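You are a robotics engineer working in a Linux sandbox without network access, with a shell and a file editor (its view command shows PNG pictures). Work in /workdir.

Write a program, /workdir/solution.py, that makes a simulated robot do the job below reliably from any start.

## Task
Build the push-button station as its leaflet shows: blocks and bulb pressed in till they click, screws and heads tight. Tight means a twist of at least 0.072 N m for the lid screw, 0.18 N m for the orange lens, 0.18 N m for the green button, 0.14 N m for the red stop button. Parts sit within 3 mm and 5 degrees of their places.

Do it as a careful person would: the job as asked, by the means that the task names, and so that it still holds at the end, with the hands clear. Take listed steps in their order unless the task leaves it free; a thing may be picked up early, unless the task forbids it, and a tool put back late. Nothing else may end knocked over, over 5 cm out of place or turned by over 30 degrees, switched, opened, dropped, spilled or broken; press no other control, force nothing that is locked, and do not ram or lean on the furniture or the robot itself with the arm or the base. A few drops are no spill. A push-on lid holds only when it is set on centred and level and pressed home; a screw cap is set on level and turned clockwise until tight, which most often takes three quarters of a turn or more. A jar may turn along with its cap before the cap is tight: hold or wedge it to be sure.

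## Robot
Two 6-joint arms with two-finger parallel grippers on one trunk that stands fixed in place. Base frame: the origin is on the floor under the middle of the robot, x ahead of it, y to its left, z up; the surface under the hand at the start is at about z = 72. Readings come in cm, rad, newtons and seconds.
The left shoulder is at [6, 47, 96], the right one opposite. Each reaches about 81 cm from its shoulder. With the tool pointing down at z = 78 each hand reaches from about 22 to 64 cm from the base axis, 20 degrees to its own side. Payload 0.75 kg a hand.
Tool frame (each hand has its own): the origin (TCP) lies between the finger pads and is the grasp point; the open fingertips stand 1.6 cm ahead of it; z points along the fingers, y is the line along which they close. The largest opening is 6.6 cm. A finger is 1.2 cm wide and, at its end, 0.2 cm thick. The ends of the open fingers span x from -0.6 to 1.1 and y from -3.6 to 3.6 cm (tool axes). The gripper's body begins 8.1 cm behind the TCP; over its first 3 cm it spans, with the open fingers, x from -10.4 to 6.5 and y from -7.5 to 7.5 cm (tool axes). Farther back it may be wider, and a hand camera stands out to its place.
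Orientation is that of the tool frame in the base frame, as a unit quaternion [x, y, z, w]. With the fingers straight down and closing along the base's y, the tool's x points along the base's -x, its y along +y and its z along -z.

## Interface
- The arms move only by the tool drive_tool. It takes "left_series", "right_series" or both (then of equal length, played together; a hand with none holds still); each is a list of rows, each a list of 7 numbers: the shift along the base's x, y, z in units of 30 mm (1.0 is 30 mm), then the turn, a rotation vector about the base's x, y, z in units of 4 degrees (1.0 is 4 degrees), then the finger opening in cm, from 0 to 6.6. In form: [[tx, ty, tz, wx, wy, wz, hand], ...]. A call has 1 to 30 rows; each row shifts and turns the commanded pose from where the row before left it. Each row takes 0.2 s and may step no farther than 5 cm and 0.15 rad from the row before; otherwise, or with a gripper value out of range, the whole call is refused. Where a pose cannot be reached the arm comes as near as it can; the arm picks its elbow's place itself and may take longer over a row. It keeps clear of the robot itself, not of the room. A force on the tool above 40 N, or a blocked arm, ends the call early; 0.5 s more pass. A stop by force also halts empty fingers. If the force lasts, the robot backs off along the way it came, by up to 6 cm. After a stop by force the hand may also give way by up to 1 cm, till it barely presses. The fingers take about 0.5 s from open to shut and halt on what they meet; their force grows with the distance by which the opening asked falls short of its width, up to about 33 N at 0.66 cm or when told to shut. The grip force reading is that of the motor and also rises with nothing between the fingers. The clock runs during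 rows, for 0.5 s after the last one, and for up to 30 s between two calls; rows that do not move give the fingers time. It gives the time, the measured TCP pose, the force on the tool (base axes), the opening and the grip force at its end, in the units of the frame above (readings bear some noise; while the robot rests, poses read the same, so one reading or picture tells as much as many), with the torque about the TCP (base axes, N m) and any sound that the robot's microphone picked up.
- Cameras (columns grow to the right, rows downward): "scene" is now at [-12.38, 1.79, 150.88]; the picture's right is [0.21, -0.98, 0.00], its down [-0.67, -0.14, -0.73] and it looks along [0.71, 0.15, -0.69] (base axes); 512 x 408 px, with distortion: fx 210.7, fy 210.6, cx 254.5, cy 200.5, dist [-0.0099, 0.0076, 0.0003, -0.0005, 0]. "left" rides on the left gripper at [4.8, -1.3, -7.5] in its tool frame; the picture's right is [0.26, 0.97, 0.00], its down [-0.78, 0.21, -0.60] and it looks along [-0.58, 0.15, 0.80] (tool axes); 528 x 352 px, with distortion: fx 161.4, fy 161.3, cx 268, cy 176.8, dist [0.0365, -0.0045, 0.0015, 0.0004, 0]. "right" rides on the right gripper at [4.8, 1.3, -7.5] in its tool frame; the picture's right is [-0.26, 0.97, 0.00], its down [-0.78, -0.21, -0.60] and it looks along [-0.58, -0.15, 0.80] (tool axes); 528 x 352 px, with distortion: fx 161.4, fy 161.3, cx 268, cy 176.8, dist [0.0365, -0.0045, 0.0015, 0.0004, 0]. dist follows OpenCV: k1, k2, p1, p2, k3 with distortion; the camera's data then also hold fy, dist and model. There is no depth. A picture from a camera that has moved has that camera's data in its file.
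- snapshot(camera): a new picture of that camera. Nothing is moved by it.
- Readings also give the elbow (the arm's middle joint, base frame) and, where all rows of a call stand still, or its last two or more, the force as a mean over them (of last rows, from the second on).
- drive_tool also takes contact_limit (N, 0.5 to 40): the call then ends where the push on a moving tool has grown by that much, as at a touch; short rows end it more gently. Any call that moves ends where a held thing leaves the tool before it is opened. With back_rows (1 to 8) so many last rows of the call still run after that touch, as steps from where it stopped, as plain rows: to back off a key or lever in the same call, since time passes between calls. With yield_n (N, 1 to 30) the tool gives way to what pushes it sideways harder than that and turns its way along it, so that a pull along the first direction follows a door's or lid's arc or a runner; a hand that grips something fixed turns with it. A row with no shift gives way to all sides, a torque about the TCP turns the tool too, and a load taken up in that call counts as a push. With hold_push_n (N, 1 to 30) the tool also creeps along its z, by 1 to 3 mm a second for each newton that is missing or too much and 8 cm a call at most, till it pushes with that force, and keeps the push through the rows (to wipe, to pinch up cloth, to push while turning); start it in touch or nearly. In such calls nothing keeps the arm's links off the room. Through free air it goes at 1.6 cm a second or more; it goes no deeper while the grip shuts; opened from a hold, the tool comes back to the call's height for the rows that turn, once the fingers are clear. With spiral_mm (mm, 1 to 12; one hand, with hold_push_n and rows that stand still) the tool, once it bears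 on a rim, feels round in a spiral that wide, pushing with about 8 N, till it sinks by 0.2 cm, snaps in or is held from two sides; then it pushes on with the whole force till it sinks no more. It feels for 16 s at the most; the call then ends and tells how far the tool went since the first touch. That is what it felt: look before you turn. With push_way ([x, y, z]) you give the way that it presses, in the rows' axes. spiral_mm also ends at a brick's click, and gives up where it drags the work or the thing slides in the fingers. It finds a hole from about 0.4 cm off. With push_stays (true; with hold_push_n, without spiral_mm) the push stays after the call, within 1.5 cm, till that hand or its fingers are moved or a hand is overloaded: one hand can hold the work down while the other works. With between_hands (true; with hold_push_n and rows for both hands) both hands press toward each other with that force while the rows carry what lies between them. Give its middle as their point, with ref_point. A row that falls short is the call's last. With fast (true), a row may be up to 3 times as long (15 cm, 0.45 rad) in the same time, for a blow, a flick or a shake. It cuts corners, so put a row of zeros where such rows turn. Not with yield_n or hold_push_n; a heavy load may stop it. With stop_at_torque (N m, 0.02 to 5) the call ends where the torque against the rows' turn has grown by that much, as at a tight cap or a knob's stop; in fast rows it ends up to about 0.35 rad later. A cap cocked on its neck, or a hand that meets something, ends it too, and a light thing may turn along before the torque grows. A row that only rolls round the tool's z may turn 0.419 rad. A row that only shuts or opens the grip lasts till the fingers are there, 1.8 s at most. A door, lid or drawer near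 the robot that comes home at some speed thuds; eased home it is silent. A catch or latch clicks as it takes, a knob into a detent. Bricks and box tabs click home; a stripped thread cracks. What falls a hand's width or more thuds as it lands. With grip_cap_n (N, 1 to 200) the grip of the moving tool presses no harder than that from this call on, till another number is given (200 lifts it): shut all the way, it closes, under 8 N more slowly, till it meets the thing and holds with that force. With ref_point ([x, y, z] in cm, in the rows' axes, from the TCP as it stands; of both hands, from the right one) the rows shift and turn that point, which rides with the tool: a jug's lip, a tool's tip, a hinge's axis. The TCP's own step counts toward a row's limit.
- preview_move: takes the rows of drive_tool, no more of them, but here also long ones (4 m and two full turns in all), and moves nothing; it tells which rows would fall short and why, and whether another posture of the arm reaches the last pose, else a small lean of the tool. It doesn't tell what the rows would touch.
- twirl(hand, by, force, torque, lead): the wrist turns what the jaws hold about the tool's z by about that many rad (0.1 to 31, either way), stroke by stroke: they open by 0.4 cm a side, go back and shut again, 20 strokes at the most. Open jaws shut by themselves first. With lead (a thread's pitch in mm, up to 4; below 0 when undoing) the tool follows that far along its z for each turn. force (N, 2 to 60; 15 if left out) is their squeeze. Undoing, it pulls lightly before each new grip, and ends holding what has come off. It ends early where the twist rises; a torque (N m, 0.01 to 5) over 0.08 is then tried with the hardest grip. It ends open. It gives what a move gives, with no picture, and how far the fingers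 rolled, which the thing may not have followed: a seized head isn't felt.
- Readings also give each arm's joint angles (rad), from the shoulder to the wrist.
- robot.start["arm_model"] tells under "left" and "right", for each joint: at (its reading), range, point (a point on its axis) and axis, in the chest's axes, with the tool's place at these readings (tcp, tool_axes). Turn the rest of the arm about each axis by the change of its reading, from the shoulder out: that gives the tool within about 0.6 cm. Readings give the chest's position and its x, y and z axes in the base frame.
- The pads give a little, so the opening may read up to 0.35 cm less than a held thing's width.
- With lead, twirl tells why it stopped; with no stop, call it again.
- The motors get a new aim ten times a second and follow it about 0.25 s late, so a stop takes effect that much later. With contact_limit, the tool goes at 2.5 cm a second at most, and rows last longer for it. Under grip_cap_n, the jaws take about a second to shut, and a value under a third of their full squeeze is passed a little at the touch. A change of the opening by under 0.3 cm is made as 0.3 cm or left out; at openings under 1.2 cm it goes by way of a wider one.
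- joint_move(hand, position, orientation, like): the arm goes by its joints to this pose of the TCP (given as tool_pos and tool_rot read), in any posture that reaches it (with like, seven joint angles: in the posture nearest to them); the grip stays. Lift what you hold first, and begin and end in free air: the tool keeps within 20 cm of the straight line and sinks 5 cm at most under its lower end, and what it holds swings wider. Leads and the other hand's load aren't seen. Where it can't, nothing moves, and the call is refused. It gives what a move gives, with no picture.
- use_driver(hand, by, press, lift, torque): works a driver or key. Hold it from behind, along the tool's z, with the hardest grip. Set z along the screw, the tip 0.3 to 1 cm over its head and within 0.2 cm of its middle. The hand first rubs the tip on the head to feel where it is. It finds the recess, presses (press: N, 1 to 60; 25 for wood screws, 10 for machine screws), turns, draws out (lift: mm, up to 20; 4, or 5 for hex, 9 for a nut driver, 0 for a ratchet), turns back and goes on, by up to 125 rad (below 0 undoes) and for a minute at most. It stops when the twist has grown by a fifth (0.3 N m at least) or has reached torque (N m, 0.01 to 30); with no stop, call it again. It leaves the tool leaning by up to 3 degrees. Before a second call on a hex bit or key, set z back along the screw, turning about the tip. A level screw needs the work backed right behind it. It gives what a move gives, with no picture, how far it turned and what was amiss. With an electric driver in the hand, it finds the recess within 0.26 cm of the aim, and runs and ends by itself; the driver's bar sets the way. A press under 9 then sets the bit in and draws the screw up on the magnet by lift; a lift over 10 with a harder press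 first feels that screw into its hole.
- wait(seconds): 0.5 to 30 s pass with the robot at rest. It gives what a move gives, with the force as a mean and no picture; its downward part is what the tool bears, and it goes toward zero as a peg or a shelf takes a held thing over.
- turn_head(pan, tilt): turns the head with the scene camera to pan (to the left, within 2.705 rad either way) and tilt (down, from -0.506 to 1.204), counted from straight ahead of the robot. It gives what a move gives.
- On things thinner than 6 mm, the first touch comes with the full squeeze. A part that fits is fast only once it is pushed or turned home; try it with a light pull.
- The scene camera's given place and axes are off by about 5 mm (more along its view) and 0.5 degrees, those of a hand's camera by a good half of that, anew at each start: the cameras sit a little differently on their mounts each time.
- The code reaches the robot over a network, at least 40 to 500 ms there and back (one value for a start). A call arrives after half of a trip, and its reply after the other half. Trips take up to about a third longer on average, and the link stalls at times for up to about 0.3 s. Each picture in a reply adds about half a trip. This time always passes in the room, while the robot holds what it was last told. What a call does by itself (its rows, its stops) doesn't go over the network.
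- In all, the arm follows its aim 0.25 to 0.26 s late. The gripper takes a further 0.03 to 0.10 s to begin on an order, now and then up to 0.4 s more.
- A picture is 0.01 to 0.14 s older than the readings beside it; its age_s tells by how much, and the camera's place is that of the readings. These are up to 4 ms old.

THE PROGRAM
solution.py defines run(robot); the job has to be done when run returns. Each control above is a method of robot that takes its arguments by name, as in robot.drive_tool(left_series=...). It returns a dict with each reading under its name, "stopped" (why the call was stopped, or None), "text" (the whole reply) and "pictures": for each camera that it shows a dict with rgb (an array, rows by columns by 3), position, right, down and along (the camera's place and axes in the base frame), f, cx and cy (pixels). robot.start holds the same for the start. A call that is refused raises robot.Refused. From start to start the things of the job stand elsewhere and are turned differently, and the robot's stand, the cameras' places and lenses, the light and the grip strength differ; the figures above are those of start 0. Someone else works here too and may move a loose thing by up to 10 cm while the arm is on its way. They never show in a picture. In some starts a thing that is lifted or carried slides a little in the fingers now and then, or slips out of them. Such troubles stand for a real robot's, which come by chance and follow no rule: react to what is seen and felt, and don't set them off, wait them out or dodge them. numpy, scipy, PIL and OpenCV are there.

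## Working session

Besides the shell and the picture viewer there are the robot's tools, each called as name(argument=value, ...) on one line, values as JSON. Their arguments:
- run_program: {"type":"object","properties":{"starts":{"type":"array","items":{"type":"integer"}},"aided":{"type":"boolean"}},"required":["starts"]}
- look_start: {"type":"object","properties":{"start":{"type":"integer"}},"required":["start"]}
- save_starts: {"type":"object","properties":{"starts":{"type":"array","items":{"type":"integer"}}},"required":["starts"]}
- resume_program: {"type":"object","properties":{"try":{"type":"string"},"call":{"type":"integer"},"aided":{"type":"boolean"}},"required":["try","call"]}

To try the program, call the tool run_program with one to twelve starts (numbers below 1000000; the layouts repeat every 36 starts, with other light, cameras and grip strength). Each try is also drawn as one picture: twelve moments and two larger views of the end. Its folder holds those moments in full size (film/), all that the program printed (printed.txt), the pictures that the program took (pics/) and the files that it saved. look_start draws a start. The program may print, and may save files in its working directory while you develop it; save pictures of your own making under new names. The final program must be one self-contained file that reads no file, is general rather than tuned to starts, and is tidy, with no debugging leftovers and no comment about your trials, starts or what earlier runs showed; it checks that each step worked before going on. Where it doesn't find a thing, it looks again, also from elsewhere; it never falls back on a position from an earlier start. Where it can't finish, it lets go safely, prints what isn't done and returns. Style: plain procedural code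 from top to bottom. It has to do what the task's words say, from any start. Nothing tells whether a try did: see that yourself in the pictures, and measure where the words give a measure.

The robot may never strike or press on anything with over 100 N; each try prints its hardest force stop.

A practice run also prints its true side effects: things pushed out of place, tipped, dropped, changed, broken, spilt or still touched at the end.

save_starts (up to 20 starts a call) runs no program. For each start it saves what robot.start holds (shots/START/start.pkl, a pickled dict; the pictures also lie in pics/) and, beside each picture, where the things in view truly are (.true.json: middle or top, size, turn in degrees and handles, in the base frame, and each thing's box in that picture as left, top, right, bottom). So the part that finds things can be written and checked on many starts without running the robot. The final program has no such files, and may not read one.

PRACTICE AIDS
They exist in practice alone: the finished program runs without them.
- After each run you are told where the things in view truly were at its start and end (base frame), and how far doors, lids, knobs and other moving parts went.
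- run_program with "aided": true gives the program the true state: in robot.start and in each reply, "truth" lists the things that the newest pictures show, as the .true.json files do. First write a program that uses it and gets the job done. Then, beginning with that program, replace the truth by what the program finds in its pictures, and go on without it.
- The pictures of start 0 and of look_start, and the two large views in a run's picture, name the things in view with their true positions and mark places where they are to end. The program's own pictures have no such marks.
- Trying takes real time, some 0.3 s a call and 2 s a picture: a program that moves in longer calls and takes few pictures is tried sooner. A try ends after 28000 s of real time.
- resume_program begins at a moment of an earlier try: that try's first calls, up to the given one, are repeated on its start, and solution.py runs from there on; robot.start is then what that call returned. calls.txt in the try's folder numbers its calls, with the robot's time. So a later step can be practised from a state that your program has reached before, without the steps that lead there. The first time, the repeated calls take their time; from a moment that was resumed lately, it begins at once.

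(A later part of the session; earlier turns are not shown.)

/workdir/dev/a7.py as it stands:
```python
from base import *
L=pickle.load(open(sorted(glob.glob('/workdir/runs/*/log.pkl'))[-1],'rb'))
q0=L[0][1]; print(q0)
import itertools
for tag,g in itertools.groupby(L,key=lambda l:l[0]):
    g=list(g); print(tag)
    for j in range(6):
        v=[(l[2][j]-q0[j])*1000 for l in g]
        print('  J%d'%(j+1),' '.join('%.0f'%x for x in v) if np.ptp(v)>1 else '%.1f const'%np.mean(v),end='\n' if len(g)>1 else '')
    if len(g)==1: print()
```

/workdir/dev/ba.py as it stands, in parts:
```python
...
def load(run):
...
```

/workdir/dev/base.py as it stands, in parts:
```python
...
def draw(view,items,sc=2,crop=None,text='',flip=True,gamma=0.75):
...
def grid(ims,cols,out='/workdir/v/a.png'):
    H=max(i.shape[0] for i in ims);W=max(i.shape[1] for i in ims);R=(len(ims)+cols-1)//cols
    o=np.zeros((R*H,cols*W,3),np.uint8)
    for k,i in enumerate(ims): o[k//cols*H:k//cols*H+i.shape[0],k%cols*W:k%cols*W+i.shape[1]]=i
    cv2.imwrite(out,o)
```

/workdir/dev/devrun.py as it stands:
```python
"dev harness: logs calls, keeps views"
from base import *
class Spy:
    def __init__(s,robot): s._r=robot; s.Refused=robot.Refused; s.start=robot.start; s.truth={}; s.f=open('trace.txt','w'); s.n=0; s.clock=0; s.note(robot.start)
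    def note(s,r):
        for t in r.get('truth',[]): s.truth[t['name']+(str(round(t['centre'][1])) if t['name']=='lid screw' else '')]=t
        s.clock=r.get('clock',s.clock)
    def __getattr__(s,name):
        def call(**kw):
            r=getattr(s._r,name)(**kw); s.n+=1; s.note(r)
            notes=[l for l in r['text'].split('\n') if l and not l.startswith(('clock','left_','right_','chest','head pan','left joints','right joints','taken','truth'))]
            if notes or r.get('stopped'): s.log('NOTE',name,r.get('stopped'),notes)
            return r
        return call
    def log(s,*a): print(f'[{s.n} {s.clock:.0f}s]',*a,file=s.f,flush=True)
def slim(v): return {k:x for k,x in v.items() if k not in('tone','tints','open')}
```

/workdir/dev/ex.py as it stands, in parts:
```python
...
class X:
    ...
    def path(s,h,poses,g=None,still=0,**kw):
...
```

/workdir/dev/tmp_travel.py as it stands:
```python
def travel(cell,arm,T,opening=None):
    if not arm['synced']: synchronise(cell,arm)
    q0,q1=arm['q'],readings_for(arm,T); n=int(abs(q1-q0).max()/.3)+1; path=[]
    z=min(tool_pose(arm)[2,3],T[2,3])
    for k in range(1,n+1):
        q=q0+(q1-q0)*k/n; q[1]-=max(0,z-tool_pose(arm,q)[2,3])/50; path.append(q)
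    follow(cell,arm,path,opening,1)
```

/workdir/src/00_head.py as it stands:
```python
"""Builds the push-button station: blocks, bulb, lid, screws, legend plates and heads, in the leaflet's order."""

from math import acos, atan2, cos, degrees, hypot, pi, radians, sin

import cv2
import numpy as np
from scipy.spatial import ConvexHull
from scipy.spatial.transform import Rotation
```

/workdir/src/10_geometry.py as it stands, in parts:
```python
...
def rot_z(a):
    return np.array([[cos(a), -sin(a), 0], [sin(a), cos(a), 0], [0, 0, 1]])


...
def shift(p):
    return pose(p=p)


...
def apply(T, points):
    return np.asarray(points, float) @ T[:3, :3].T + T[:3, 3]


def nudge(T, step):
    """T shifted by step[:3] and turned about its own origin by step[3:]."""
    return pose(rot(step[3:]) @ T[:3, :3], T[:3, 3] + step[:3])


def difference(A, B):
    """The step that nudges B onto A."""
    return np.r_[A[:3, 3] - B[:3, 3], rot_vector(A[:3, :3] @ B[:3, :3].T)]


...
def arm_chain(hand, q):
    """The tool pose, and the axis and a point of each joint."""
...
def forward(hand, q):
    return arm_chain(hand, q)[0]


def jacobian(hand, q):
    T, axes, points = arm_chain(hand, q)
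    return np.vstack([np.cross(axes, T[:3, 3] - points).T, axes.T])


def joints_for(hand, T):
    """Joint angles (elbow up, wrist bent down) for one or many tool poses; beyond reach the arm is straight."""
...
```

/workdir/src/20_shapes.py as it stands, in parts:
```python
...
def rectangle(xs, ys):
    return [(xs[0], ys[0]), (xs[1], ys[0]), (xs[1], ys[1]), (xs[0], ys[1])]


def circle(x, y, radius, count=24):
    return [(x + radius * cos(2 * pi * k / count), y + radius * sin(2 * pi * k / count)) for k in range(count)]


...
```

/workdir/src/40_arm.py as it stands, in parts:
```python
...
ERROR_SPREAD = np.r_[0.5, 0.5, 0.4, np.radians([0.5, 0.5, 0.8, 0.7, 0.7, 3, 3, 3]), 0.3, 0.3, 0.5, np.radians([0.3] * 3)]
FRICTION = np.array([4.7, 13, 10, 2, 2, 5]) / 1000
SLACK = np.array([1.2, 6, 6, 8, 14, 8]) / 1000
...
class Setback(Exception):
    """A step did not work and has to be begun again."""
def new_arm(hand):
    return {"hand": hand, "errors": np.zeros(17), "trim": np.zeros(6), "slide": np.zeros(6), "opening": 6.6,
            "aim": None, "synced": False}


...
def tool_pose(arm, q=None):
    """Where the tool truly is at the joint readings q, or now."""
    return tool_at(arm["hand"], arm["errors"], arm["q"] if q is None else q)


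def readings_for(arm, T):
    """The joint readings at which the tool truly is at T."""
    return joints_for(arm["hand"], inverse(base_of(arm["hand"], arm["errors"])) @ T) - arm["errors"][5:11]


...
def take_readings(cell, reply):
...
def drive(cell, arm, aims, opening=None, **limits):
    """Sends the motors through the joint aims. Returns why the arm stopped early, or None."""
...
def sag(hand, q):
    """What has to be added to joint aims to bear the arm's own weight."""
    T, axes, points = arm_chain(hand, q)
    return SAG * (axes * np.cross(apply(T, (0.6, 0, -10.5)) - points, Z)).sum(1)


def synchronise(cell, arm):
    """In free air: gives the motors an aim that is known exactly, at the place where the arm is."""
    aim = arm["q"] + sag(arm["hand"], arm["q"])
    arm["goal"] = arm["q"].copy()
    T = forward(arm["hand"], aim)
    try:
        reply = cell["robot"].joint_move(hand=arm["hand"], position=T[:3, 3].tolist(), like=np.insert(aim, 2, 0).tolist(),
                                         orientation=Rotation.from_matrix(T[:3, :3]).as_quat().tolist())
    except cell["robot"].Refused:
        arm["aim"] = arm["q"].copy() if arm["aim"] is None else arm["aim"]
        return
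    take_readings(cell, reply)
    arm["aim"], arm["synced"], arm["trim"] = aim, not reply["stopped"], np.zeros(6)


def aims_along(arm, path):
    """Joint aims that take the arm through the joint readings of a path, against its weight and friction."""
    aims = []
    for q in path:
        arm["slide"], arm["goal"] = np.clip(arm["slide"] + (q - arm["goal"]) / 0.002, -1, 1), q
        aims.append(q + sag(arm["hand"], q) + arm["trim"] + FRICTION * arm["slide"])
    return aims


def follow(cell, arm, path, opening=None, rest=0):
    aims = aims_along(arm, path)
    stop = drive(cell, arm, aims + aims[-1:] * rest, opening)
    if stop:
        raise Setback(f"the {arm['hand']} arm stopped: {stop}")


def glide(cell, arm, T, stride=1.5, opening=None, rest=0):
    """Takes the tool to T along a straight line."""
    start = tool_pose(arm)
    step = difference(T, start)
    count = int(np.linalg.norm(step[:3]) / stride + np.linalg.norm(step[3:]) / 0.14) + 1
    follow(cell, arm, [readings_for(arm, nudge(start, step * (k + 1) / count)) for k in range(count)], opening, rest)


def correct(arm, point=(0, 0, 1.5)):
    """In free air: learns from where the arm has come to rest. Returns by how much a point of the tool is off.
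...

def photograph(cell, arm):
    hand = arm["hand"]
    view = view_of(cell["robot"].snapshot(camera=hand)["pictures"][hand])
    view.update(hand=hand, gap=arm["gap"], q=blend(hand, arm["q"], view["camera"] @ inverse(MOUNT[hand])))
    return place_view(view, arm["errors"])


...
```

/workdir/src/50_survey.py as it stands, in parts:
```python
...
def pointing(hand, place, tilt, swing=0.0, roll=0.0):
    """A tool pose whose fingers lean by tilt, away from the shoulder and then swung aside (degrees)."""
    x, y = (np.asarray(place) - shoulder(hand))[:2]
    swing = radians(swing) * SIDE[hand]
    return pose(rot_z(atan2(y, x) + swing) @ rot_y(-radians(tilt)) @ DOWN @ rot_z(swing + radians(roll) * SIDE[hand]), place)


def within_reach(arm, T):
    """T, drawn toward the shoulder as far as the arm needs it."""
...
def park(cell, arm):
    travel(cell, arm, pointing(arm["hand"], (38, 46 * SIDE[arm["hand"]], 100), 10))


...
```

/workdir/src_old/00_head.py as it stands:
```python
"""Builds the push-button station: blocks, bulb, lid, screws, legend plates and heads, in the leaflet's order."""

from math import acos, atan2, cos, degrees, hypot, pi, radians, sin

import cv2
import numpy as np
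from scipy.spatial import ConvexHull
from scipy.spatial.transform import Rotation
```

run_program(starts=[5], aided=true)

```text
start 5: the program ran to its end; ended at 146 s after 142 calls; force stops 0; side effects: none; picture: runs/012_start5/film.png
truly, at the start (base frame, cm): station lid middle [38.8, -5.0, 74.8], turned -90.0 degrees; white legend plate middle [57.1, 36.5, 72.4], turned -85.0 degrees; black legend plate middle [34.8, 8.4, 73.3], turned 160.0 degrees; red legend plate middle [44.4, 32.3, 73.2], turned 88.0 degrees; white lamp block middle [40.2, -20.4, 73.8], turned 157.0 degrees; green switch block middle [64.4, 14.2, 73.4], turned -9.0 degrees; red switch block middle [62.5, 28.3, 73.8], turned 17.0 degrees; pilot bulb middle [51.1, 8.7, 73.5], turned -103.0 degrees; lid screw middle [47.3, -21.8, 74.9], turned -90.0 degrees; lid screw middle [47.3, -26.2, 74.9], turned -90.0 degrees; orange lens middle [43.9, -49.8, 73.4], turned 180.0 degrees; green button middle [34.9, -19.7, 73.8], turned -53.0 degrees; red stop button middle [33.2, -40.0, 74.3], turned -165.0 degrees; red screwdriver middle [55.3, -29.5, 74.4], turned 90.0 degrees; button kit board middle [46.3, -5.0, 73.6], turned -90.0 degrees; station case middle [50.3, -5.0, 74.8], turned -90.0 degrees
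truly, at the end (base frame, cm): station lid middle [38.8, -5.0, 74.8], turned -90.0 degrees; white legend plate middle [57.1, 36.5, 72.4], turned -85.0 degrees; black legend plate middle [34.8, 8.4, 73.3], turned 160.0 degrees; red legend plate middle [44.4, 32.3, 73.2], turned 88.0 degrees; white lamp block middle [40.2, -20.4, 73.8], turned 157.0 degrees; green switch block middle [64.4, 14.2, 73.4], turned -9.0 degrees; red switch block middle [62.5, 28.3, 73.8], turned 17.0 degrees; pilot bulb middle [51.1, 8.7, 73.5], turned -103.0 degrees; lid screw middle [47.3, -21.8, 74.9], turned -90.0 degrees; lid screw middle [47.3, -26.2, 74.9], turned -90.0 degrees; orange lens middle [43.9, -49.8, 73.4], turned 180.0 degrees; green button middle [34.9, -19.7, 73.8], turned -53.0 degrees; red stop button middle [33.2, -40.0, 74.3], turned -165.0 degrees; station case middle [50.3, -5.0, 74.8], turned -90.0 degrees; button kit board middle [46.3, -5.0, 73.6], turned -90.0 degrees; red screwdriver middle [55.3, -29.5, 74.4], turned 90.0 degrees
```

```bash
cd /workdir/dev; python a7.py
```

```text
[ 0.722  0.869  0.931 -0.     1.341 -0.   ]
jm
  J1 -0.0 const  J2 7.2 const  J3 20.3 const  J4 -0.1 const  J5 -2.3 const  J6 -1.9 const
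zero
  J1 -0.0 const
  J2 8.8 const
  J3 17.4 const
  J4 -0.0 const
  J5 -1.1 const
  J6 -2.5 const
cyc1
  J1 0.0 const
  J2 11.9 const
  J3 -4 6 0 1 8 1
  J4 0.1 const
  J5 6 1 3 2 0 1
  J6 -2.6 const
cyc20
  J1 0.0 const
  J2 12 12 18 18 18 18
  J3 -1 -4 -4 1 8 5
  J4 -0.0 const
  J5 3 5 8 3 0 -0
  J6 -2.6 const
jm
  J1 0.2 const  J2 17.9 const  J3 4.6 const  J4 -0.1 const  J5 -0.6 const  J6 -2.6 const
stair4
  J1 -0.0 const
  J2 18 18 18 18 18 18 18 18 18 18 17 19 19 19 19 19 20 20 20 20 20 20 20 20
  J3 5 5 10 10 19 20 20 17 15 15 10 -2 -2 -2 -2 -2 1 1 -2 -2 -2 -2 -2 -2
  J4 -0 -0 0 0 -0 2 2 -2 -2 -2 -2 -2 -2 -2 -2 -2 -2 -2 -2 -2 -2 -2 -2 -2
  J5 -1 -1 -2 -2 -5 2 2 6 6 6 9 22 22 22 19 19 15 15 31 31 31 31 29 27
  J6 -3 -3 -3 -3 -3 -3 -3 -2 -2 -2 -2 -2 -2 -2 -2 -2 -2 -2 -2 -2 -2 -2 -3 -3
jm
  J1 0.2 const  J2 19.9 const  J3 0.3 const  J4 -2.1 const  J5 2.6 const  J6 -1.7 const
stair0
  J1 0 0 0 0 -0 -0 -0 1 1 2 2 3 4 6 8 10 10 10 13 13 15 15 16 17
  J2 20.5 const
  J3 0 0 0 0 2 4 4 4 3 3 3 3 3 2 3 3 3 3 3 3 3 3 3 3
  J4 -2.0 const
  J5 2 2 2 2 2 1 1 5 5 5 5 5 5 4 5 5 5 5 5 5 5 6 6 6
  J6 -1.9 const
jm
  J1 6.8 const  J2 20.2 const  J3 3.9 const  J4 -1.9 const  J5 8.3 const  J6 -2.2 const
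stair2
  J1 6 6 5 5 5 5 5 5 5 5 5 6 4 3 3 3 2 2 3 3 3 3 3 3
  J2 20 20 21 21 21 21 21 21 21 21 21 21 21 21 21 21 21 21 21 21 21 21 21 21
  J3 4 4 11 20 27 27 26 27 29 29 29 34 34 41 41 45 45 48 48 48 50 50 50 55
  J4 -2 -2 -2 -2 -0 -0 -0 -0 -0 0 0 -0 -0 0 1 1 2 2 2 2 0 -2 -2 -2
  J5 8 6 -1 -4 -8 -1 0 -1 -6 -2 -2 -6 -5 -4 -4 -8 -2 -6 -4 -2 1 3 3 -2
  J6 -3 -2 -3 -3 -3 -3 -3 -3 -3 -3 -3 -3 -3 -3 -3 -3 -3 -3 -3 -3 -3 -3 -3 -3
jm
  J1 2.7 const  J2 20.4 const  J3 14.4 const  J4 -1.7 const  J5 4.6 const  J6 -1.6 const
jstair4
  J1 2.6 const
  J2 20.7 const
  J3 11 11 11 11 11 11 11 11 11 11 11 11 11 11 13 13 12 13 13
  J4 -2 -2 -2 -2 -1 -1 -2 -2 -2 -2 -2 -2 -2 -2 -1 -2 0 0 0
  J5 4 4 4 4 1 1 3 3 3 3 3 3 3 3 4 6 10 10 17
  J6 -1.6 const
jm
  J1 2.2 const  J2 20.5 const  J3 11.3 const  J4 2.3 const  J5 3.4 const  J6 -2.0 const
jstair2
  J1 2.6 const
  J2 20.7 const
  J3 11 11 15 15 15 20 20 29 29 29 29 29 34 39 41 41 41 46 48
  J4 2 2 -2 -2 -2 -1 -1 -1 -2 -2 -1 -1 0 0 0 0 1 0 0
  J5 -1 -4 3 3 3 -4 -4 -6 -2 -4 -4 -3 -6 -8 -1 -4 -2 -6 -1
  J6 -1.7 const
```

```bash
cd /workdir; cat > solution.py <<'E'
import sys; sys.path.insert(0,'/workdir/dev')
import base; exec(open('/workdir/dev/tmp_travel.py').read(),base.__dict__)
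from devrun import *
def run(robot):
    robot=Spy(robot); log=[]
    cell={"robot":robot,"arms":{h:new_arm(h) for h in SIDE},"poses":{},"clicks":0}
    take_readings(cell,robot.start)
    for arm in cell['arms'].values(): park(cell,arm)
    arm=cell['arms']['left']
    def jm(T):
        aim=joints_for('left',T)
        r=robot.joint_move(hand='left',position=T[:3,3].tolist(),like=np.insert(aim,2,0).tolist(),orientation=Rotation.from_matrix(T[:3,:3]).as_quat().tolist())
        take_readings(cell,r); arm['T']=T
    def rec(tag): log.append((tag,joints_for('left',arm['T']),arm['q'].copy(),arm['T']))
    def row(step):
        step=np.array(step,float)
        take_readings(cell,robot.drive_tool(left_series=[[*(step[:3]/3),*(np.degrees(step[3:])/4),6.6]])); arm['T']=nudge(arm['T'],step)
    T0=pointing('left',(50,7.5,84),0)
    for name,step,n in (('x',(-.01,0,0,0,0,0),40),('ry',(0,0,0,0,-.001,0),40),('rx',(0,0,0,-.001,0,0),40),('ry3',(0,0,0,0,-.003,0),20)):
        jm(T0); rec('jm')
        for k in range(n): row(step); rec(name)
    for name,step,n in (('jx',(-.01,0,0,0,0,0),40),('jry',(0,0,0,0,-.001,0),40)):
        jm(T0); rec('jm')
        for k in range(n): jm(nudge(arm['T'],np.array(step,float))); rec(name)
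    pickle.dump(log,open('log.pkl','wb'))
E
sed -i 's/for j in range(6):/for j in ((2,4) if len(sys.argv)>1 else range(6)):/' dev/a7.py
```

```text
(no output)
```

run_program(starts=[5], aided=true)

```text
start 5: the program ran to its end; ended at 196 s after 230 calls; force stops 0; side effects: none; picture: runs/013_start5/film.png
truly, at the start (base frame, cm): station lid middle [38.8, -5.0, 74.8], turned -90.0 degrees; white legend plate middle [57.1, 36.5, 72.4], turned -85.0 degrees; black legend plate middle [34.8, 8.4, 73.3], turned 160.0 degrees; red legend plate middle [44.4, 32.3, 73.2], turned 88.0 degrees; white lamp block middle [40.2, -20.4, 73.8], turned 157.0 degrees; green switch block middle [64.4, 14.2, 73.4], turned -9.0 degrees; red switch block middle [62.5, 28.3, 73.8], turned 17.0 degrees; pilot bulb middle [51.1, 8.7, 73.5], turned -103.0 degrees; lid screw middle [47.3, -21.8, 74.9], turned -90.0 degrees; lid screw middle [47.3, -26.2, 74.9], turned -90.0 degrees; orange lens middle [43.9, -49.8, 73.4], turned 180.0 degrees; green button middle [34.9, -19.7, 73.8], turned -53.0 degrees; red stop button middle [33.2, -40.0, 74.3], turned -165.0 degrees; red screwdriver middle [55.3, -29.5, 74.4], turned 90.0 degrees; button kit board middle [46.3, -5.0, 73.6], turned -90.0 degrees; station case middle [50.3, -5.0, 74.8], turned -90.0 degrees
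truly, at the end (base frame, cm): station lid middle [38.8, -5.0, 74.8], turned -90.0 degrees; black legend plate middle [34.8, 8.4, 73.3], turned 160.0 degrees; red legend plate middle [44.4, 32.3, 73.2], turned 88.0 degrees; white lamp block middle [40.2, -20.4, 73.8], turned 157.0 degrees; green switch block middle [64.4, 14.2, 73.4], turned -9.0 degrees; red switch block middle [62.5, 28.3, 73.8], turned 17.0 degrees; pilot bulb middle [51.1, 8.7, 73.5], turned -103.0 degrees; lid screw middle [47.3, -21.8, 74.9], turned -90.0 degrees; lid screw middle [47.3, -26.2, 74.9], turned -90.0 degrees; orange lens middle [43.9, -49.8, 73.4], turned 180.0 degrees; green button middle [34.9, -19.7, 73.8], turned -53.0 degrees; red stop button middle [33.2, -40.0, 74.3], turned -165.0 degrees; station case middle [50.3, -5.0, 74.8], turned -90.0 degrees; button kit board middle [46.3, -5.0, 73.6], turned -90.0 degrees; red screwdriver middle [55.3, -29.5, 74.4], turned 90.0 degrees; button station leaflet middle [81.0, -14.9, 85.3], turned -107.0 degrees
```

```bash
cd /workdir/dev; python a7.py 1
```

```text
[ 0.732  1.068  0.545 -0.     1.529 -0.   ]
jm
  J3 17.3 const  J5 -3.1 const
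x
  J3 15 15 20 20 22 22 22 24 26 26 26 26 26 30 31 36 36 36 36 45 46 47 47 47 55 55 55 55 55 55 55 57 43 43 43 43 43 43 43 43
  J5 -3 -3 -11 -11 -9 -9 -9 -11 -11 -11 -11 -11 -11 -14 -14 -18 -18 -18 -18 -23 -23 -23 -23 -23 -26 -26 -26 -26 -26 -26 -26 -25 -14 -14 -18 -18 -18 -18 -18 -18
jm
  J3 14.7 const  J5 -0.2 const
ry
  J3 11 11 11 11 20 25 27 27 20 19 22 20 20 20 25 33 36 36 36 40 40 52 59 65 67 67 67 68 69 71 71 71 90 94 97 99 99 99 99 98
  J5 2 2 2 2 -10 -14 -14 -14 -7 -7 -13 -9 -9 -9 -19 -25 -28 -28 -28 -30 -29 -40 -42 -47 -47 -47 -47 -44 -52 -54 -54 -54 -67 -68 -71 -72 -68 -68 -68 -68
jm
  J3 15.1 const  J5 0.4 const
rx
  J3 14 14 14 14 14 14 14 14 14 15 17 17 17 17 17 16 20 20 20 20 33 34 34 34 68 71 77 77 77 77 80 79 79 96 96 103 104 104 104 104
  J5 0 0 0 0 0 0 0 0 0 -10 -11 -11 -11 -11 -11 -14 -17 -17 -16 -16 -23 -20 -20 -21 -52 -53 -56 -56 -56 -56 -54 -52 -52 -72 -72 -75 -73 -72 -72 -72
jm
  J3 25.6 const  J5 -9.3 const
ry3
  J3 26 26 20 19 20 55 55 55 76 76 76 85 85 102 111 114 123 123 125 139
  J5 -9 -9 -5 -12 -13 -37 -37 -37 -54 -54 -54 -63 -63 -79 -87 -87 -97 -97 -97 -107
jm
  J3 21.6 const  J5 -5.1 const
jx
  J3 2 2 3 3 3 3 3 3 3 3 3 3 14 14 14 14 14 14 14 14 14 14 24 26 26 26 26 26 26 26 26 29 40 41 41 41 41 41 41 41
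  J5 10 10 3 3 3 3 3 3 3 3 3 3 -2 -2 -2 -2 -2 -2 -2 -2 -2 -2 -7 -9 -9 -9 -9 -9 -9 -9 -9 -10 -14 -15 -15 -15 -15 -15 -15 -15
jm
  J3 2.4 const  J5 9.0 const
jry
  J3 1 1 1 15 15 15 15 15 15 15 15 15 15 54 54 54 54 54 54 54 54 62 64 64 64 64 81 81 81 81 81 81 95 95 95 95 95 95 95 95
  J5 10 10 10 -7 -7 -7 -7 -7 -7 -7 -7 -7 -7 -37 -35 -35 -35 -35 -35 -35 -35 -46 -42 -42 -42 -42 -59 -59 -59 -59 -59 -59 -70 -70 -70 -70 -70 -70 -70 -70
```

```bash
cd /workdir; python - <<'E'
s=open('src/40_arm.py').read()
a=s.index('FRICTION = '); b=s.index('SAG = ')
s=s[:a]+'FRICTION = np.array([4.8, 11, 7, 2, 3, 5]) / 1000\nREGIMES = np.array(list(product((-1, 0, 1), repeat=6)))\n'+s[b:]
s=s.replace('''    return {"hand": hand, "errors": np.zeros(17), "trim": np.zeros(6), "slide": np.zeros(6), "opening": 6.6,
            "aim": None, "synced": False}''','''    return {"hand": hand, "errors": np.zeros(17), "play": np.zeros(6), "opening": 6.6, "aim": None, "synced": False}''')
a=s.index('def synchronise'); b=s.index('def photograph')
s=s[:a]+'''def synchronise(cell, arm):
    """In free air: gives the motors an aim that is known exactly, at the place where the arm is."""
    aim = arm["q"] + sag(arm["hand"], arm["q"])
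    T = forward(arm["hand"], aim)
    try:
        reply = cell["robot"].joint_move(hand=arm["hand"], position=T[:3, 3].tolist(), like=np.insert(aim, 2, 0).tolist(),
                                         orientation=Rotation.from_matrix(T[:3, :3]).as_quat().tolist())
    except cell["robot"].Refused:
        arm["aim"] = arm["q"].copy() if arm["aim"] is None else arm["aim"]
        return
    take_readings(cell, reply)
    arm["aim"], arm["synced"] = aim, not reply["stopped"]


def send(cell, arm, aims, opening=None):
    stop = drive(cell, arm, aims, opening)
    if stop:
        raise Setback(f"the {arm['hand']} arm stopped: {stop}")


def follow(cell, arm, path, opening=None, rest=0):
    """Takes the arm through the joint readings of a path, against its weight and its friction."""
    aims = []
    for before, q in zip([arm["q"], *path], path):
        arm["play"] = np.clip(arm["play"] + (q - before) / FRICTION, -1, 1)
        aims.append(q + sag(arm["hand"], q) + FRICTION * arm["play"])
    send(cell, arm, aims + aims[-1:] * rest, opening)


def glide(cell, arm, T, stride=1.5, opening=None, rest=0):
    """Takes the tool to T along a straight line, to within some millimetres."""
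    start = tool_pose(arm)
    step = difference(T, start)
    count = int(np.linalg.norm(step[:3]) / stride + np.linalg.norm(step[3:]) / 0.14) + 1
    follow(cell, arm, [readings_for(arm, nudge(start, step * (k + 1) / count)) for k in range(count)], opening, rest)


def shift_command(cell, arm, way, stride=0.6, opening=None):
    """Shifts the commanded pose, and keeps track of where in its dead band of friction each joint is."""
    hand, q, aim = arm["hand"], arm["q"], arm["aim"]
    count = int(np.linalg.norm(way) / stride) + 1
    send(cell, arm, [joints_for(hand, shift(way * (k + 1) / count) @ forward(hand, aim)) for k in range(count)], opening)
    gone = arm["q"] - q
    arm["play"] = np.where(np.abs(gone) > 0.0015, np.sign(gone), (arm["play"] + (arm["aim"] - aim - gone) / FRICTION).clip(-1, 1))


def creep(cell, arm, way, point, stride=0.6):
    """Shifts a point of the tool by a short way.

    The commanded orientation stays, as the motors take it only in coarse steps. Each joint may stick or slide
    either way, so the shift to command is worked out for every such regime and the one that comes true is taken.
    """
    T, axes, points = arm_chain(arm["hand"], arm["q"])
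    levers = np.cross(axes, apply(T, point) - points).T
    spread = np.linalg.inv(jacobian(arm["hand"], arm["aim"]))[:, :3]
    sliding = levers * np.abs(REGIMES)[:, None]
    effect, lost = sliding @ spread, sliding @ (FRICTION * (REGIMES - arm["play"]))[..., None]
    across = effect.transpose(0, 2, 1)
    shifts = np.linalg.solve(across @ effect + 1e-4 * np.eye(3), across @ (lost + way[:, None]))[..., 0]
    aims = shifts @ spread.T
    gone = aims - aims.clip(FRICTION * (-1 - arm["play"]), FRICTION * (1 - arm["play"]))
    cost = ((gone @ levers.T - way) ** 2) @ (1, 1, 0.2) + 0.002 * ((shifts - way) ** 2).sum(1)
    shift_command(cell, arm, shifts[cost.argmin()], stride)


'''+s[b:]
open('src/40_arm.py','w').write(s)
s=open('src/00_head.py').read().replace('from math','from itertools import product\nfrom math'); open('src/00_head.py','w').write(s)
E
cat > solution.py <<'E'
import sys; sys.path.insert(0,'/workdir/dev')
import base; exec(open('/workdir/dev/tmp_travel.py').read(),base.__dict__)
from devrun import *
def run(robot):
    robot=Spy(robot); log=[]; fr=[]
    cell={"robot":robot,"arms":{h:new_arm(h) for h in SIDE},"poses":{},"clicks":0}
    take_readings(cell,robot.start)
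    for arm in cell['arms'].values(): park(cell,arm)
    for arm in cell['arms'].values():
        q0=arm['aim']
        for s in (1,-1,1,-1,1,-1):
            for k in range(3):
                drive(cell,arm,[arm['aim']+s*np.array([.03,.05,.04,.03,.03,.03])*(1+.03*k)]); fr.append((arm['hand'],s,arm['aim']-arm['q']-sag(arm['hand'],arm['q'])))
            arm['aim']=arm['aim'].copy()
    arm=cell['arms']['left']; P=np.array([0,0,1.5])
    rng=np.random.default_rng(0)
    for k in range(14):
        T=within_reach(arm,pointing('left',(rng.uniform(35,55),rng.uniform(0,20),80),rng.uniform(0,45)*(k%2),rng.uniform(-40,40),rng.uniform(-90,90)))
        base.travel(cell,arm,shift(5*Z)@T); glide(cell,arm,shift(2.5*Z)@T)
        for i,z in enumerate((1.8,1.3,.9,.6,.4,.2,0,0,0,0)):
            goal=apply(shift(z*Z)@T,P)
            creep(cell,arm,goal-apply(tool_pose(arm),P),P); log.append((0,k,i,arm['aim'],arm['q'],difference(tool_pose(arm),T)[3:],arm['play'],apply(tool_pose(arm),P)-goal))
    pickle.dump((log,fr),open('log.pkl','wb'))
E
cat > dev/a5.py <<'E'
from base import *
np.set_printoptions(precision=1)
run=sorted(glob.glob('/workdir/runs/*/log.pkl'))[-1].split('/')[-2][:3]
for n,f in enumerate(glob.glob(f'/workdir/runs/{run}*/log.pkl')):
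    L,fr=pickle.load(open(f,'rb')); print(f)
    for h in SIDE:
        if not fr: break
        p,m=[np.mean([x[2] for x in fr if x[0]==h and x[1]==s],0)*1000 for s in (1,-1)]; print(h,'F',(p-m)/2,'off',(p+m)/2)
    E=np.array([rot_z(l[4][0])@l[7]*10 for l in L]).reshape(14,-1,3); print(np.sqrt((E**2).mean(0)).T)
    if n==0:
        for k in range(14): print(L[k*10][4][[2,4]],'r',E[k,3:,0],'t',E[k,3:,1],'z',E[k,3:,2],np.degrees(np.linalg.norm(L[k*10+9][5])).round(1))
E
```

```text
(no output)
```

run_program(starts=[5,7], aided=true)

```text
start 5: the program ran to its end; ended at 222 s after 208 calls; force stops 0; side effects: none; picture: runs/014_start5/film.png
truly, at the start (base frame, cm): station lid middle [38.8, -5.0, 74.8], turned -90.0 degrees; white legend plate middle [57.1, 36.5, 72.4], turned -85.0 degrees; black legend plate middle [34.8, 8.4, 73.3], turned 160.0 degrees; red legend plate middle [44.4, 32.3, 73.2], turned 88.0 degrees; white lamp block middle [40.2, -20.4, 73.8], turned 157.0 degrees; green switch block middle [64.4, 14.2, 73.4], turned -9.0 degrees; red switch block middle [62.5, 28.3, 73.8], turned 17.0 degrees; pilot bulb middle [51.1, 8.7, 73.5], turned -103.0 degrees; lid screw middle [47.3, -21.8, 74.9], turned -90.0 degrees; lid screw middle [47.3, -26.2, 74.9], turned -90.0 degrees; orange lens middle [43.9, -49.8, 73.4], turned 180.0 degrees; green button middle [34.9, -19.7, 73.8], turned -53.0 degrees; red stop button middle [33.2, -40.0, 74.3], turned -165.0 degrees; red screwdriver middle [55.3, -29.5, 74.4], turned 90.0 degrees; button kit board middle [46.3, -5.0, 73.6], turned -90.0 degrees; station case middle [50.3, -5.0, 74.8], turned -90.0 degrees
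truly, at the end (base frame, cm): station lid middle [38.8, -5.0, 74.8], turned -90.0 degrees; white legend plate middle [57.1, 36.5, 72.4], turned -85.0 degrees; black legend plate middle [34.8, 8.4, 73.3], turned 160.0 degrees; red legend plate middle [44.4, 32.3, 73.2], turned 88.0 degrees; white lamp block middle [40.2, -20.4, 73.8], turned 157.0 degrees; green switch block middle [64.4, 14.2, 73.4], turned -9.0 degrees; red switch block middle [62.5, 28.3, 73.8], turned 17.0 degrees; pilot bulb middle [51.1, 8.7, 73.5], turned -103.0 degrees; lid screw middle [47.3, -21.8, 74.9], turned -90.0 degrees; lid screw middle [47.3, -26.2, 74.9], turned -90.0 degrees; orange lens middle [43.9, -49.8, 73.4], turned 180.0 degrees; green button middle [34.9, -19.7, 73.8], turned -53.0 degrees; red stop button middle [33.2, -40.0, 74.3], turned -165.0 degrees; station case middle [50.3, -5.0, 74.8], turned -90.0 degrees; button kit board middle [46.3, -5.0, 73.6], turned -90.0 degrees; red screwdriver middle [55.3, -29.5, 74.4], turned 90.0 degrees

start 7: the program crashed; ended at 255 s after 208 calls; force stops 1, the hardest at 51 N; side effects: pb case is still touched; picture: runs/014_start7/film.png
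truly, at the start (base frame, cm): station lid middle [33.0, 7.3, 74.8], turned 83.0 degrees; white legend plate middle [53.8, 38.9, 73.3], turned 160.0 degrees; black legend plate middle [42.6, 29.0, 73.3], turned -90.0 degrees; red legend plate middle [42.6, 35.5, 73.3], turned -90.0 degrees; white lamp block middle [43.3, 22.5, 74.5], turned -90.0 degrees; green switch block middle [55.7, 1.6, 73.8], turned 165.0 degrees; red switch block middle [58.0, 11.3, 73.8], turned 0.0 degrees; pilot bulb middle [31.0, 31.1, 73.5], turned -8.0 degrees; lid screw middle [42.3, -11.8, 74.9], turned -90.0 degrees; lid screw middle [42.3, -16.2, 74.9], turned -90.0 degrees; orange lens middle [38.7, -33.4, 73.8], turned -96.0 degrees; green button middle [30.1, -29.6, 73.8], turned 162.0 degrees; red stop button middle [26.5, -17.6, 74.3], turned -2.0 degrees; station case middle [45.3, 5.0, 74.8], turned -90.0 degrees; button kit board middle [41.3, 5.0, 73.6], turned -90.0 degrees; red screwdriver middle [50.3, -19.5, 74.4], turned 90.0 degrees
truly, at the end (base frame, cm): station lid middle [33.0, 7.3, 74.8], turned 83.0 degrees; white legend plate middle [53.8, 38.9, 73.3], turned 160.0 degrees; black legend plate middle [42.6, 29.0, 73.3], turned -90.0 degrees; red legend plate middle [42.6, 35.5, 73.3], turned -90.0 degrees; white lamp block middle [43.3, 22.5, 74.5], turned -90.0 degrees; green switch block middle [55.7, 1.6, 73.8], turned 155.0 degrees; red switch block middle [58.0, 11.3, 73.8], turned 0.0 degrees; pilot bulb middle [31.1, 31.2, 73.5], turned 40.0 degrees; lid screw middle [42.3, -11.8, 74.9], turned -90.0 degrees; lid screw middle [42.3, -16.2, 74.9], turned -90.0 degrees; orange lens middle [38.7, -33.4, 73.8], turned -96.0 degrees; green button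 middle [30.1, -29.6, 73.8], turned 161.0 degrees; red stop button middle [26.5, -17.6, 74.3], turned -2.0 degrees; station case middle [45.3, 5.0, 74.8], turned -90.0 degrees; button kit board middle [41.3, 5.0, 73.6], turned -90.0 degrees; red screwdriver middle [50.3, -19.5, 74.4], turned 90.0 degrees
Traceback (most recent call last):
  File "solution.py", line 22, in run
    creep(cell,arm,goal-apply(tool_pose(arm),P),P); log.append((0,k,i,arm['aim'],arm['q'],difference(tool_pose(arm),T)[3:],arm['play'],apply(tool_pose(arm),P)-goal))
    ~~~~~^^^^^^^^^^^^^^^^^^^^^^^^^^^^^^^^^^^^^^^^^
  File "/workdir/src/40_arm.py", line 158, in creep
    shift_command(cell, arm, shifts[cost.argmin()], stride)
    ~~~~~~~~~~~~~^^^^^^^^^^^^^^^^^^^^^^^^^^^^^^^^^^^^^^^^^^
  File "/workdir/src/40_arm.py", line 137, in shift_command
    send(cell, arm, [joints_for(hand, shift(way * (k + 1) / count) @ forward(hand, aim)) for k in range(count)], opening)
    ~~~~^^^^^^^^^^^^^^^^^^^^^^^^^^^^^^^^^^^^^^^^^^^^^^^^^^^^^^^^^^^^^^^^^^^^^^^^^^^^^^^^^^^^^^^^^^^^^^^^^^^^^^^^^^^^^^^^^
  File "/workdir/src/40_arm.py", line 113, in send
    raise Setback(f"the {arm['hand']} arm stopped: {stop}")
base.Setback: the left arm stopped: stopped in row 4 (left hand): the force on the tool passed its limit at 51 N (the readings are from after the stop); the commanded pose is now the measured one
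```

```bash
cd /workdir/dev; python a5.py
```

```text
/workdir/runs/014_start5/log.pkl
left F [ 8.6 10.1 10.1  2.5  0.9  7.7] off [ 1.7  0.7  5.3 -0.7 -1.5  1.8]
right F [ 4.8 10.9  4.5  3.1  4.5  4.6] off [-1.4  4.3  4.4  0.9 -3.6 -2.5]
[[1.1 1.2 0.9 0.7 1.  1.1 1.1 1.2 1.4 1.2]
 [1.4 0.8 0.8 0.8 1.  0.8 0.7 0.9 0.7 0.9]
 [1.7 1.8 2.9 1.5 2.3 2.7 3.6 1.4 1.9 0.9]]
[0.6 1.4] r [-1.3 -0.5 -0.1 -0.1 -0.1  1.2  0.8] t [-0.7 -0.8 -0.5 -0.9 -0.9  1.4  1.2] z [-2.2 -0.1  0.4  0.1  0.1 -0.2  0.4] 0.5
[1.5 0.4] r [-0.1  0.   0.9  0.4 -1.4  0.  -1.2] t [ 0.3 -0.5 -1.5  0.1  0.1  0.5  2. ] z [-0.6 -0.4  0.7 -0.3 -1.3 -0.5 -1.2] 0.7
[0.7 1.4] r [-0.4 -0.  -1.2  1.1  2.3 -2.9 -2.8] t [-0.6 -0.8 -0.6 -0.6 -0.6 -0.6 -0.7] z [-1.7 -1.  -1.1  2.4  1.7 -3.8 -1.8] 1.1
[2.1 0.4] r [ 1.  -0.2 -0.2 -0.3 -0.3 -0.7 -0.3] t [-1.   0.   0.3  1.   1.  -0.1 -0.2] z [ 1.1 -0.   0.3 -0.4 -0.5 -0.8 -0.2] 0.5
[1.2 1.2] r [ 0.3  0.3 -0.5 -0.6  0.2  0.7  0.7] t [ 0.5  0.4  0.5  0.2  0.3 -0.3 -0.3] z [-0.   0.4 -0.3  0.6  0.1  0.2  0.7] 0.6
[2.2 0.3] r [-0.2  0.1 -0.1 -0.6 -0.9 -0.5  1. ] t [-1.2 -1.1  0.1 -0.1  2.4 -1.2 -0.4] z [-1.6  0.  -0.3 -0.6 -0.8 -0.9 -0.1] 0.5
[0.7 1.4] r [-0.9  2.7 -1.5  3.6  1.  -0.4 -1.4] t [-0.   0.1  0.1 -0.1  0.3  0.1  0.3] z [-4.3  7.5 -4.6 12.5  1.5 -0.9  1.8] 1.1
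[1.8 0.5] r [ 0.1  1.1  1.2 -0.3 -1.5 -0.1  0.6] t [-0.4 -0.5  0.9  1.7 -0.6 -1.  -1. ] z [-0.3  0.8  0.6  0.8 -1.6 -0.7 -0.4] 0.6
[0.8 1.4] r [ 0.5 -1.6  1.2 -0.9  0.4  0.2 -0.5] t [ 0.   0.  -0.  -0.2 -0.2  0.  -0. ] z [-0.5 -2.2  7.  -2.7  3.7 -0.8  0. ] 0.6
[1.  0.8] r [-1.1  0.6  0.8 -0.1 -1.6  3.8  1.8] t [-1.6 -1.9  0.3  1.2  1.1 -1.  -1.6] z [-1.1  1.3  1.3 -0.6 -2.2  5.3  1.3] 0.2
[0.7 1.4] r [ 1.2 -0.2 -2.6  0.4  0.8 -1.7 -1. ] t [-1.1 -1.  -1.1  0.9  0.9  1.   0.8] z [ 0.7 -0.9 -4.4  2.3  0.6 -2.  -0.7] 0.8
[1.9 0.3] r [-0.3 -0.7  0.3  0.4  1.7  0.3  0.3] t [-0.4 -1.2 -0.5 -0.6  0.1  0.2  0.2] z [ 0.8 -1.9  0.   1.  -0.1 -1.  -1.1] 0.7
[0.9 1.3] r [-0.3  0.8  1.1 -1.  -0.9  0.   0. ] t [-0.6 -0.6 -0.2 -0.   0.1  0.2  0.2] z [-0.4  0.9  1.7 -2.2 -0.1  0.2  0.2] 0.1
[1.6 0.2] r [ 0.1  0.3 -0.6 -0.4  0.3  0.3  0.1] t [-0.5 -1.9 -1.8  0.1  0.1  0.1  0.1] z [-0.5  1.5 -1.6  0.   0.6  0.6  0.3] 0.2
```

```bash
cd /workdir; cat > solution.py <<'E'
import sys; sys.path.insert(0,'/workdir/dev')
import base; exec(open('/workdir/dev/tmp_travel.py').read(),base.__dict__)
from devrun import *
def run(robot):
    robot=Spy(robot); log=[]
    cell={"robot":robot,"arms":{h:new_arm(h) for h in SIDE},"poses":{},"clicks":0}
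    take_readings(cell,robot.start)
    for arm in cell['arms'].values(): park(cell,arm)
    arm=cell['arms']['left']
    def jm(T):
        aim=joints_for('left',T)
        r=robot.joint_move(hand='left',position=T[:3,3].tolist(),like=np.insert(aim,2,0).tolist(),orientation=Rotation.from_matrix(T[:3,:3]).as_quat().tolist())
        take_readings(cell,r); arm['T']=T
    def rec(tag): log.append((tag,joints_for('left',arm['T']),arm['q'].copy(),arm['T']))
    def row(step,**k):
        step=np.array(step,float)
        take_readings(cell,robot.drive_tool(left_series=[[*(step[:3]/3),*(np.degrees(step[3:])/4),6.6]],**k)); arm['T']=nudge(arm['T'],step)
    T0=pointing('left',(50,7.5,84),0)
    for mode,kw in (('yield',dict(yield_n=30)),('contact',dict(contact_limit=30))):
      for name,step,n in (('x',(-.01,0,0,0,0,0),30),('ry',(-.001,0,0,0,-.001,0),30)):
        jm(T0); rec('jm')
        for k in range(n): row(step,**kw); rec(mode+name)
    pickle.dump(log,open('log.pkl','wb'))
E
```

```text
(no output)
```

run_program(starts=[5], aided=true)

```text
start 5: the program ran to its end; ended at 112 s after 128 calls; force stops 0; side effects: none; picture: runs/015_start5/film.png
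truly, at the start (base frame, cm): station lid middle [38.8, -5.0, 74.8], turned -90.0 degrees; white legend plate middle [57.1, 36.5, 72.4], turned -85.0 degrees; black legend plate middle [34.8, 8.4, 73.3], turned 160.0 degrees; red legend plate middle [44.4, 32.3, 73.2], turned 88.0 degrees; white lamp block middle [40.2, -20.4, 73.8], turned 157.0 degrees; green switch block middle [64.4, 14.2, 73.4], turned -9.0 degrees; red switch block middle [62.5, 28.3, 73.8], turned 17.0 degrees; pilot bulb middle [51.1, 8.7, 73.5], turned -103.0 degrees; lid screw middle [47.3, -21.8, 74.9], turned -90.0 degrees; lid screw middle [47.3, -26.2, 74.9], turned -90.0 degrees; orange lens middle [43.9, -49.8, 73.4], turned 180.0 degrees; green button middle [34.9, -19.7, 73.8], turned -53.0 degrees; red stop button middle [33.2, -40.0, 74.3], turned -165.0 degrees; red screwdriver middle [55.3, -29.5, 74.4], turned 90.0 degrees; button kit board middle [46.3, -5.0, 73.6], turned -90.0 degrees; station case middle [50.3, -5.0, 74.8], turned -90.0 degrees
truly, at the end (base frame, cm): station lid middle [38.8, -5.0, 74.8], turned -90.0 degrees; black legend plate middle [34.8, 8.4, 73.3], turned 160.0 degrees; red legend plate middle [44.4, 32.3, 73.2], turned 88.0 degrees; white lamp block middle [40.2, -20.4, 73.8], turned 157.0 degrees; green switch block middle [64.4, 14.2, 73.4], turned -9.0 degrees; red switch block middle [62.5, 28.3, 73.8], turned 17.0 degrees; pilot bulb middle [51.1, 8.7, 73.5], turned -103.0 degrees; lid screw middle [47.3, -21.8, 74.9], turned -90.0 degrees; lid screw middle [47.3, -26.2, 74.9], turned -90.0 degrees; orange lens middle [43.9, -49.8, 73.4], turned 180.0 degrees; green button middle [34.9, -19.7, 73.8], turned -53.0 degrees; red stop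 button middle [33.2, -40.0, 74.3], turned -165.0 degrees; station case middle [50.3, -5.0, 74.8], turned -90.0 degrees; button kit board middle [46.3, -5.0, 73.6], turned -90.0 degrees; red screwdriver middle [55.3, -29.5, 74.4], turned 90.0 degrees; button station leaflet middle [81.0, -14.9, 85.3], turned -107.0 degrees
```

```bash
cd /workdir/dev; python a7.py 1; head -c 1500 ../runs/015_start5/trace.txt
```

```text
[ 0.732  1.068  0.545 -0.     1.529 -0.   ]
jm
  J3 25.4 const  J5 -4.9 const
yieldx
  J3 24 24 24 24 24 24 24 24 24 24 24 22 22 22 22 31 31 31 31 31 31 31 31 34 38 38 38 38 38 38
  J5 -5 -5 -5 -5 -5 -5 -5 -5 -5 -5 -5 -7 -7 -7 -7 -14 -14 -14 -14 -14 -14 -14 -14 -15 -16 -16 -16 -16 -16 -16
jm
  J3 27.4 const  J5 -8.5 const
yieldry
  J3 20 20 20 20 31 31 31 31 31 31 36 36 36 36 36 36 58 61 61 61 61 61 61 61 61 61 82 90 90 90
  J5 -4 -4 -4 -4 -17 -18 -18 -18 -18 -18 -24 -24 -24 -24 -24 -24 -40 -41 -41 -41 -41 -41 -41 -41 -41 -41 -59 -66 -66 -66
jm
  J3 30.8 const  J5 -10.8 const
contactx
  J3 31 30 30 31 31 31 31 34 34 36 36 36 36 35 35 34 34 34 34 41 41 48 48 55 55 61 69 69 69 71
  J5 -11 -11 -12 -11 -11 -11 -11 -16 -16 -16 -16 -16 -16 -14 -14 -14 -14 -14 -14 -21 -21 -23 -23 -26 -27 -32 -34 -34 -34 -32
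jm
  J3 27.2 const  J5 -8.4 const
contactry
  J3 24 17 17 17 17 17 10 10 28 29 29 29 29 29 29 29 55 59 59 59 59 59 59 59 65 67 67 66 66 79
  J5 -7 -4 -4 -4 -4 -4 0 0 -17 -18 -18 -17 -17 -17 -18 -18 -40 -43 -43 -43 -43 -43 -43 -43 -49 -49 -49 -45 -44 -59
```

```bash
cd /workdir; python - <<'E'
import json,glob,numpy as np
import cv2
print(open(glob.glob('shots/0/pics/*scene.true.json')[0]).read()[:600].replace('\n','').replace('  ',''))
col={'station lid':(0,220,220),'white legend plate':(200,200,200),'black legend plate':(0,0,0),'red legend plate':(120,120,255),'white lamp block':(255,0,0),'green switch block':(0,120,0),'red switch block':(0,0,150),'pilot bulb':(255,0,255),'orange lens':(0,140,255),'green button':(0,255,0),'red stop button':(0,0,255)}
ims=[]
for rel in (0,1):
  im=np.full((460,760,3),255,np.uint8); P=lambda x,y:(int(380-6*y),int(560-6*x))
  for s in range(36):
    th={}
    for f in glob.glob(f'shots/{s}/pics/*.true.json'):
        d=json.load(open(f)); d=d if isinstance(d,list) else d.get('things',d)
        for t in d: th[t['name']]=t
    c=np.array(th['station case']['centre'][:2]) if 'station case' in th else None
    if c is None: continue
    o=(np.array([50.3,0])-c)*rel
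    for n,t in th.items():
        if n in col: cv2.circle(im,P(*(np.array(t['centre'][:2])+o)),3,col[n],-1)
    cv2.rectangle(im,P(*(c+o-(5.4,11.4))),P(*(c+o+(5.4,11.4))),(160,160,160),1)
  if rel: cv2.rectangle(im,P(46.3-16.5,-37),P(46.3+16.5,37),(0,100,160),1)
  else:
    for sy in (47,-47):
        for r in (53,58,70): cv2.circle(im,P(6,sy),6*r,(200,200,100),1)
  ims.append(im)
cv2.imwrite('v/a.png',np.hstack(ims))
E
```

```text
{"time_s": 0.0, "things": [{"name": "station lid", "centre": [38.8, 0.0, 74.8], "size": [17.6, 5.8, 3.9], "yaw": -90.0, "tilt": 0, "foot_top_z": [72.9, 76.8], "box": [263, 243, 307, 266]}, {"name": "white legend plate", "centre": [56.5, 42.4, 72.4], "size": [3.1, 4.5, 0.9], "yaw": -24.0, "tilt": 0, "foot_top_z": [72.0, 72.9], "box": [202, 209, 211, 216]}, {"name": "black legend plate", "centre": [36.6, 15.8, 73.3], "size": [3.1, 4.5, 0.9], "yaw": 177.0, "tilt": 0, "foot_top_z": [72.9, 73.8], "box": [241, 248, 252, 257]}, {"name": "red legend plate", "centre": [47.6, 30.5, 73.3], "size": [3.1, 
```

View /workdir/v/a.png

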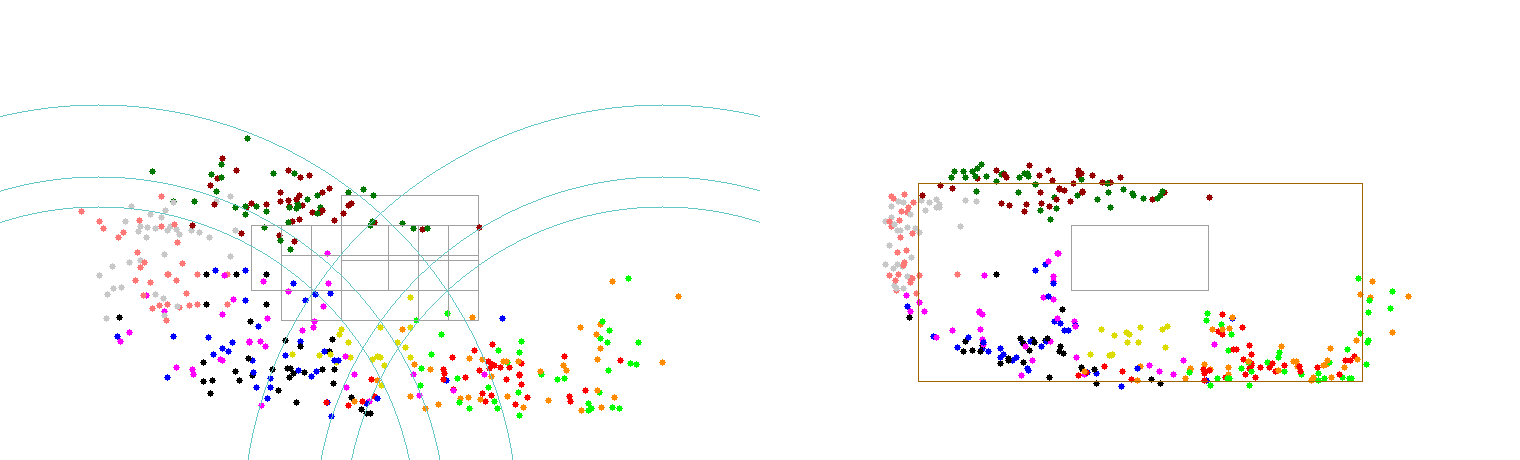

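```bash
cd /workdir/dev; cat > s1.py <<'E'
from base import *
D=pickle.load(open(f'/workdir/runs/010_start{sys.argv[1]}/survey.pkl','rb')); V=D['views']; print(len(V),[v['hand'][0] for v in V], V[0].keys(), V[0]['rgb'].dtype)
grid([draw(V[k],[],sc=1,text=str(k),gamma=1) for k in map(int,sys.argv[2].split(','))],3)
E
python s1.py 5 0,1,2,3,4,5,13,17,18
```

```text
26 ['l', 'l', 'l', 'l', 'l', 'l', 'l', 'l', 'l', 'l', 'l', 'l', 'l', 'r', 'r', 'r', 'r', 'r', 'r', 'r', 'r', 'r', 'r', 'r', 'r', 'r'] dict_keys(['rgb', 'lens', 'dist', 'camera', 'solids', 'hand', 'gap', 'q', 'tool']) uint8
```

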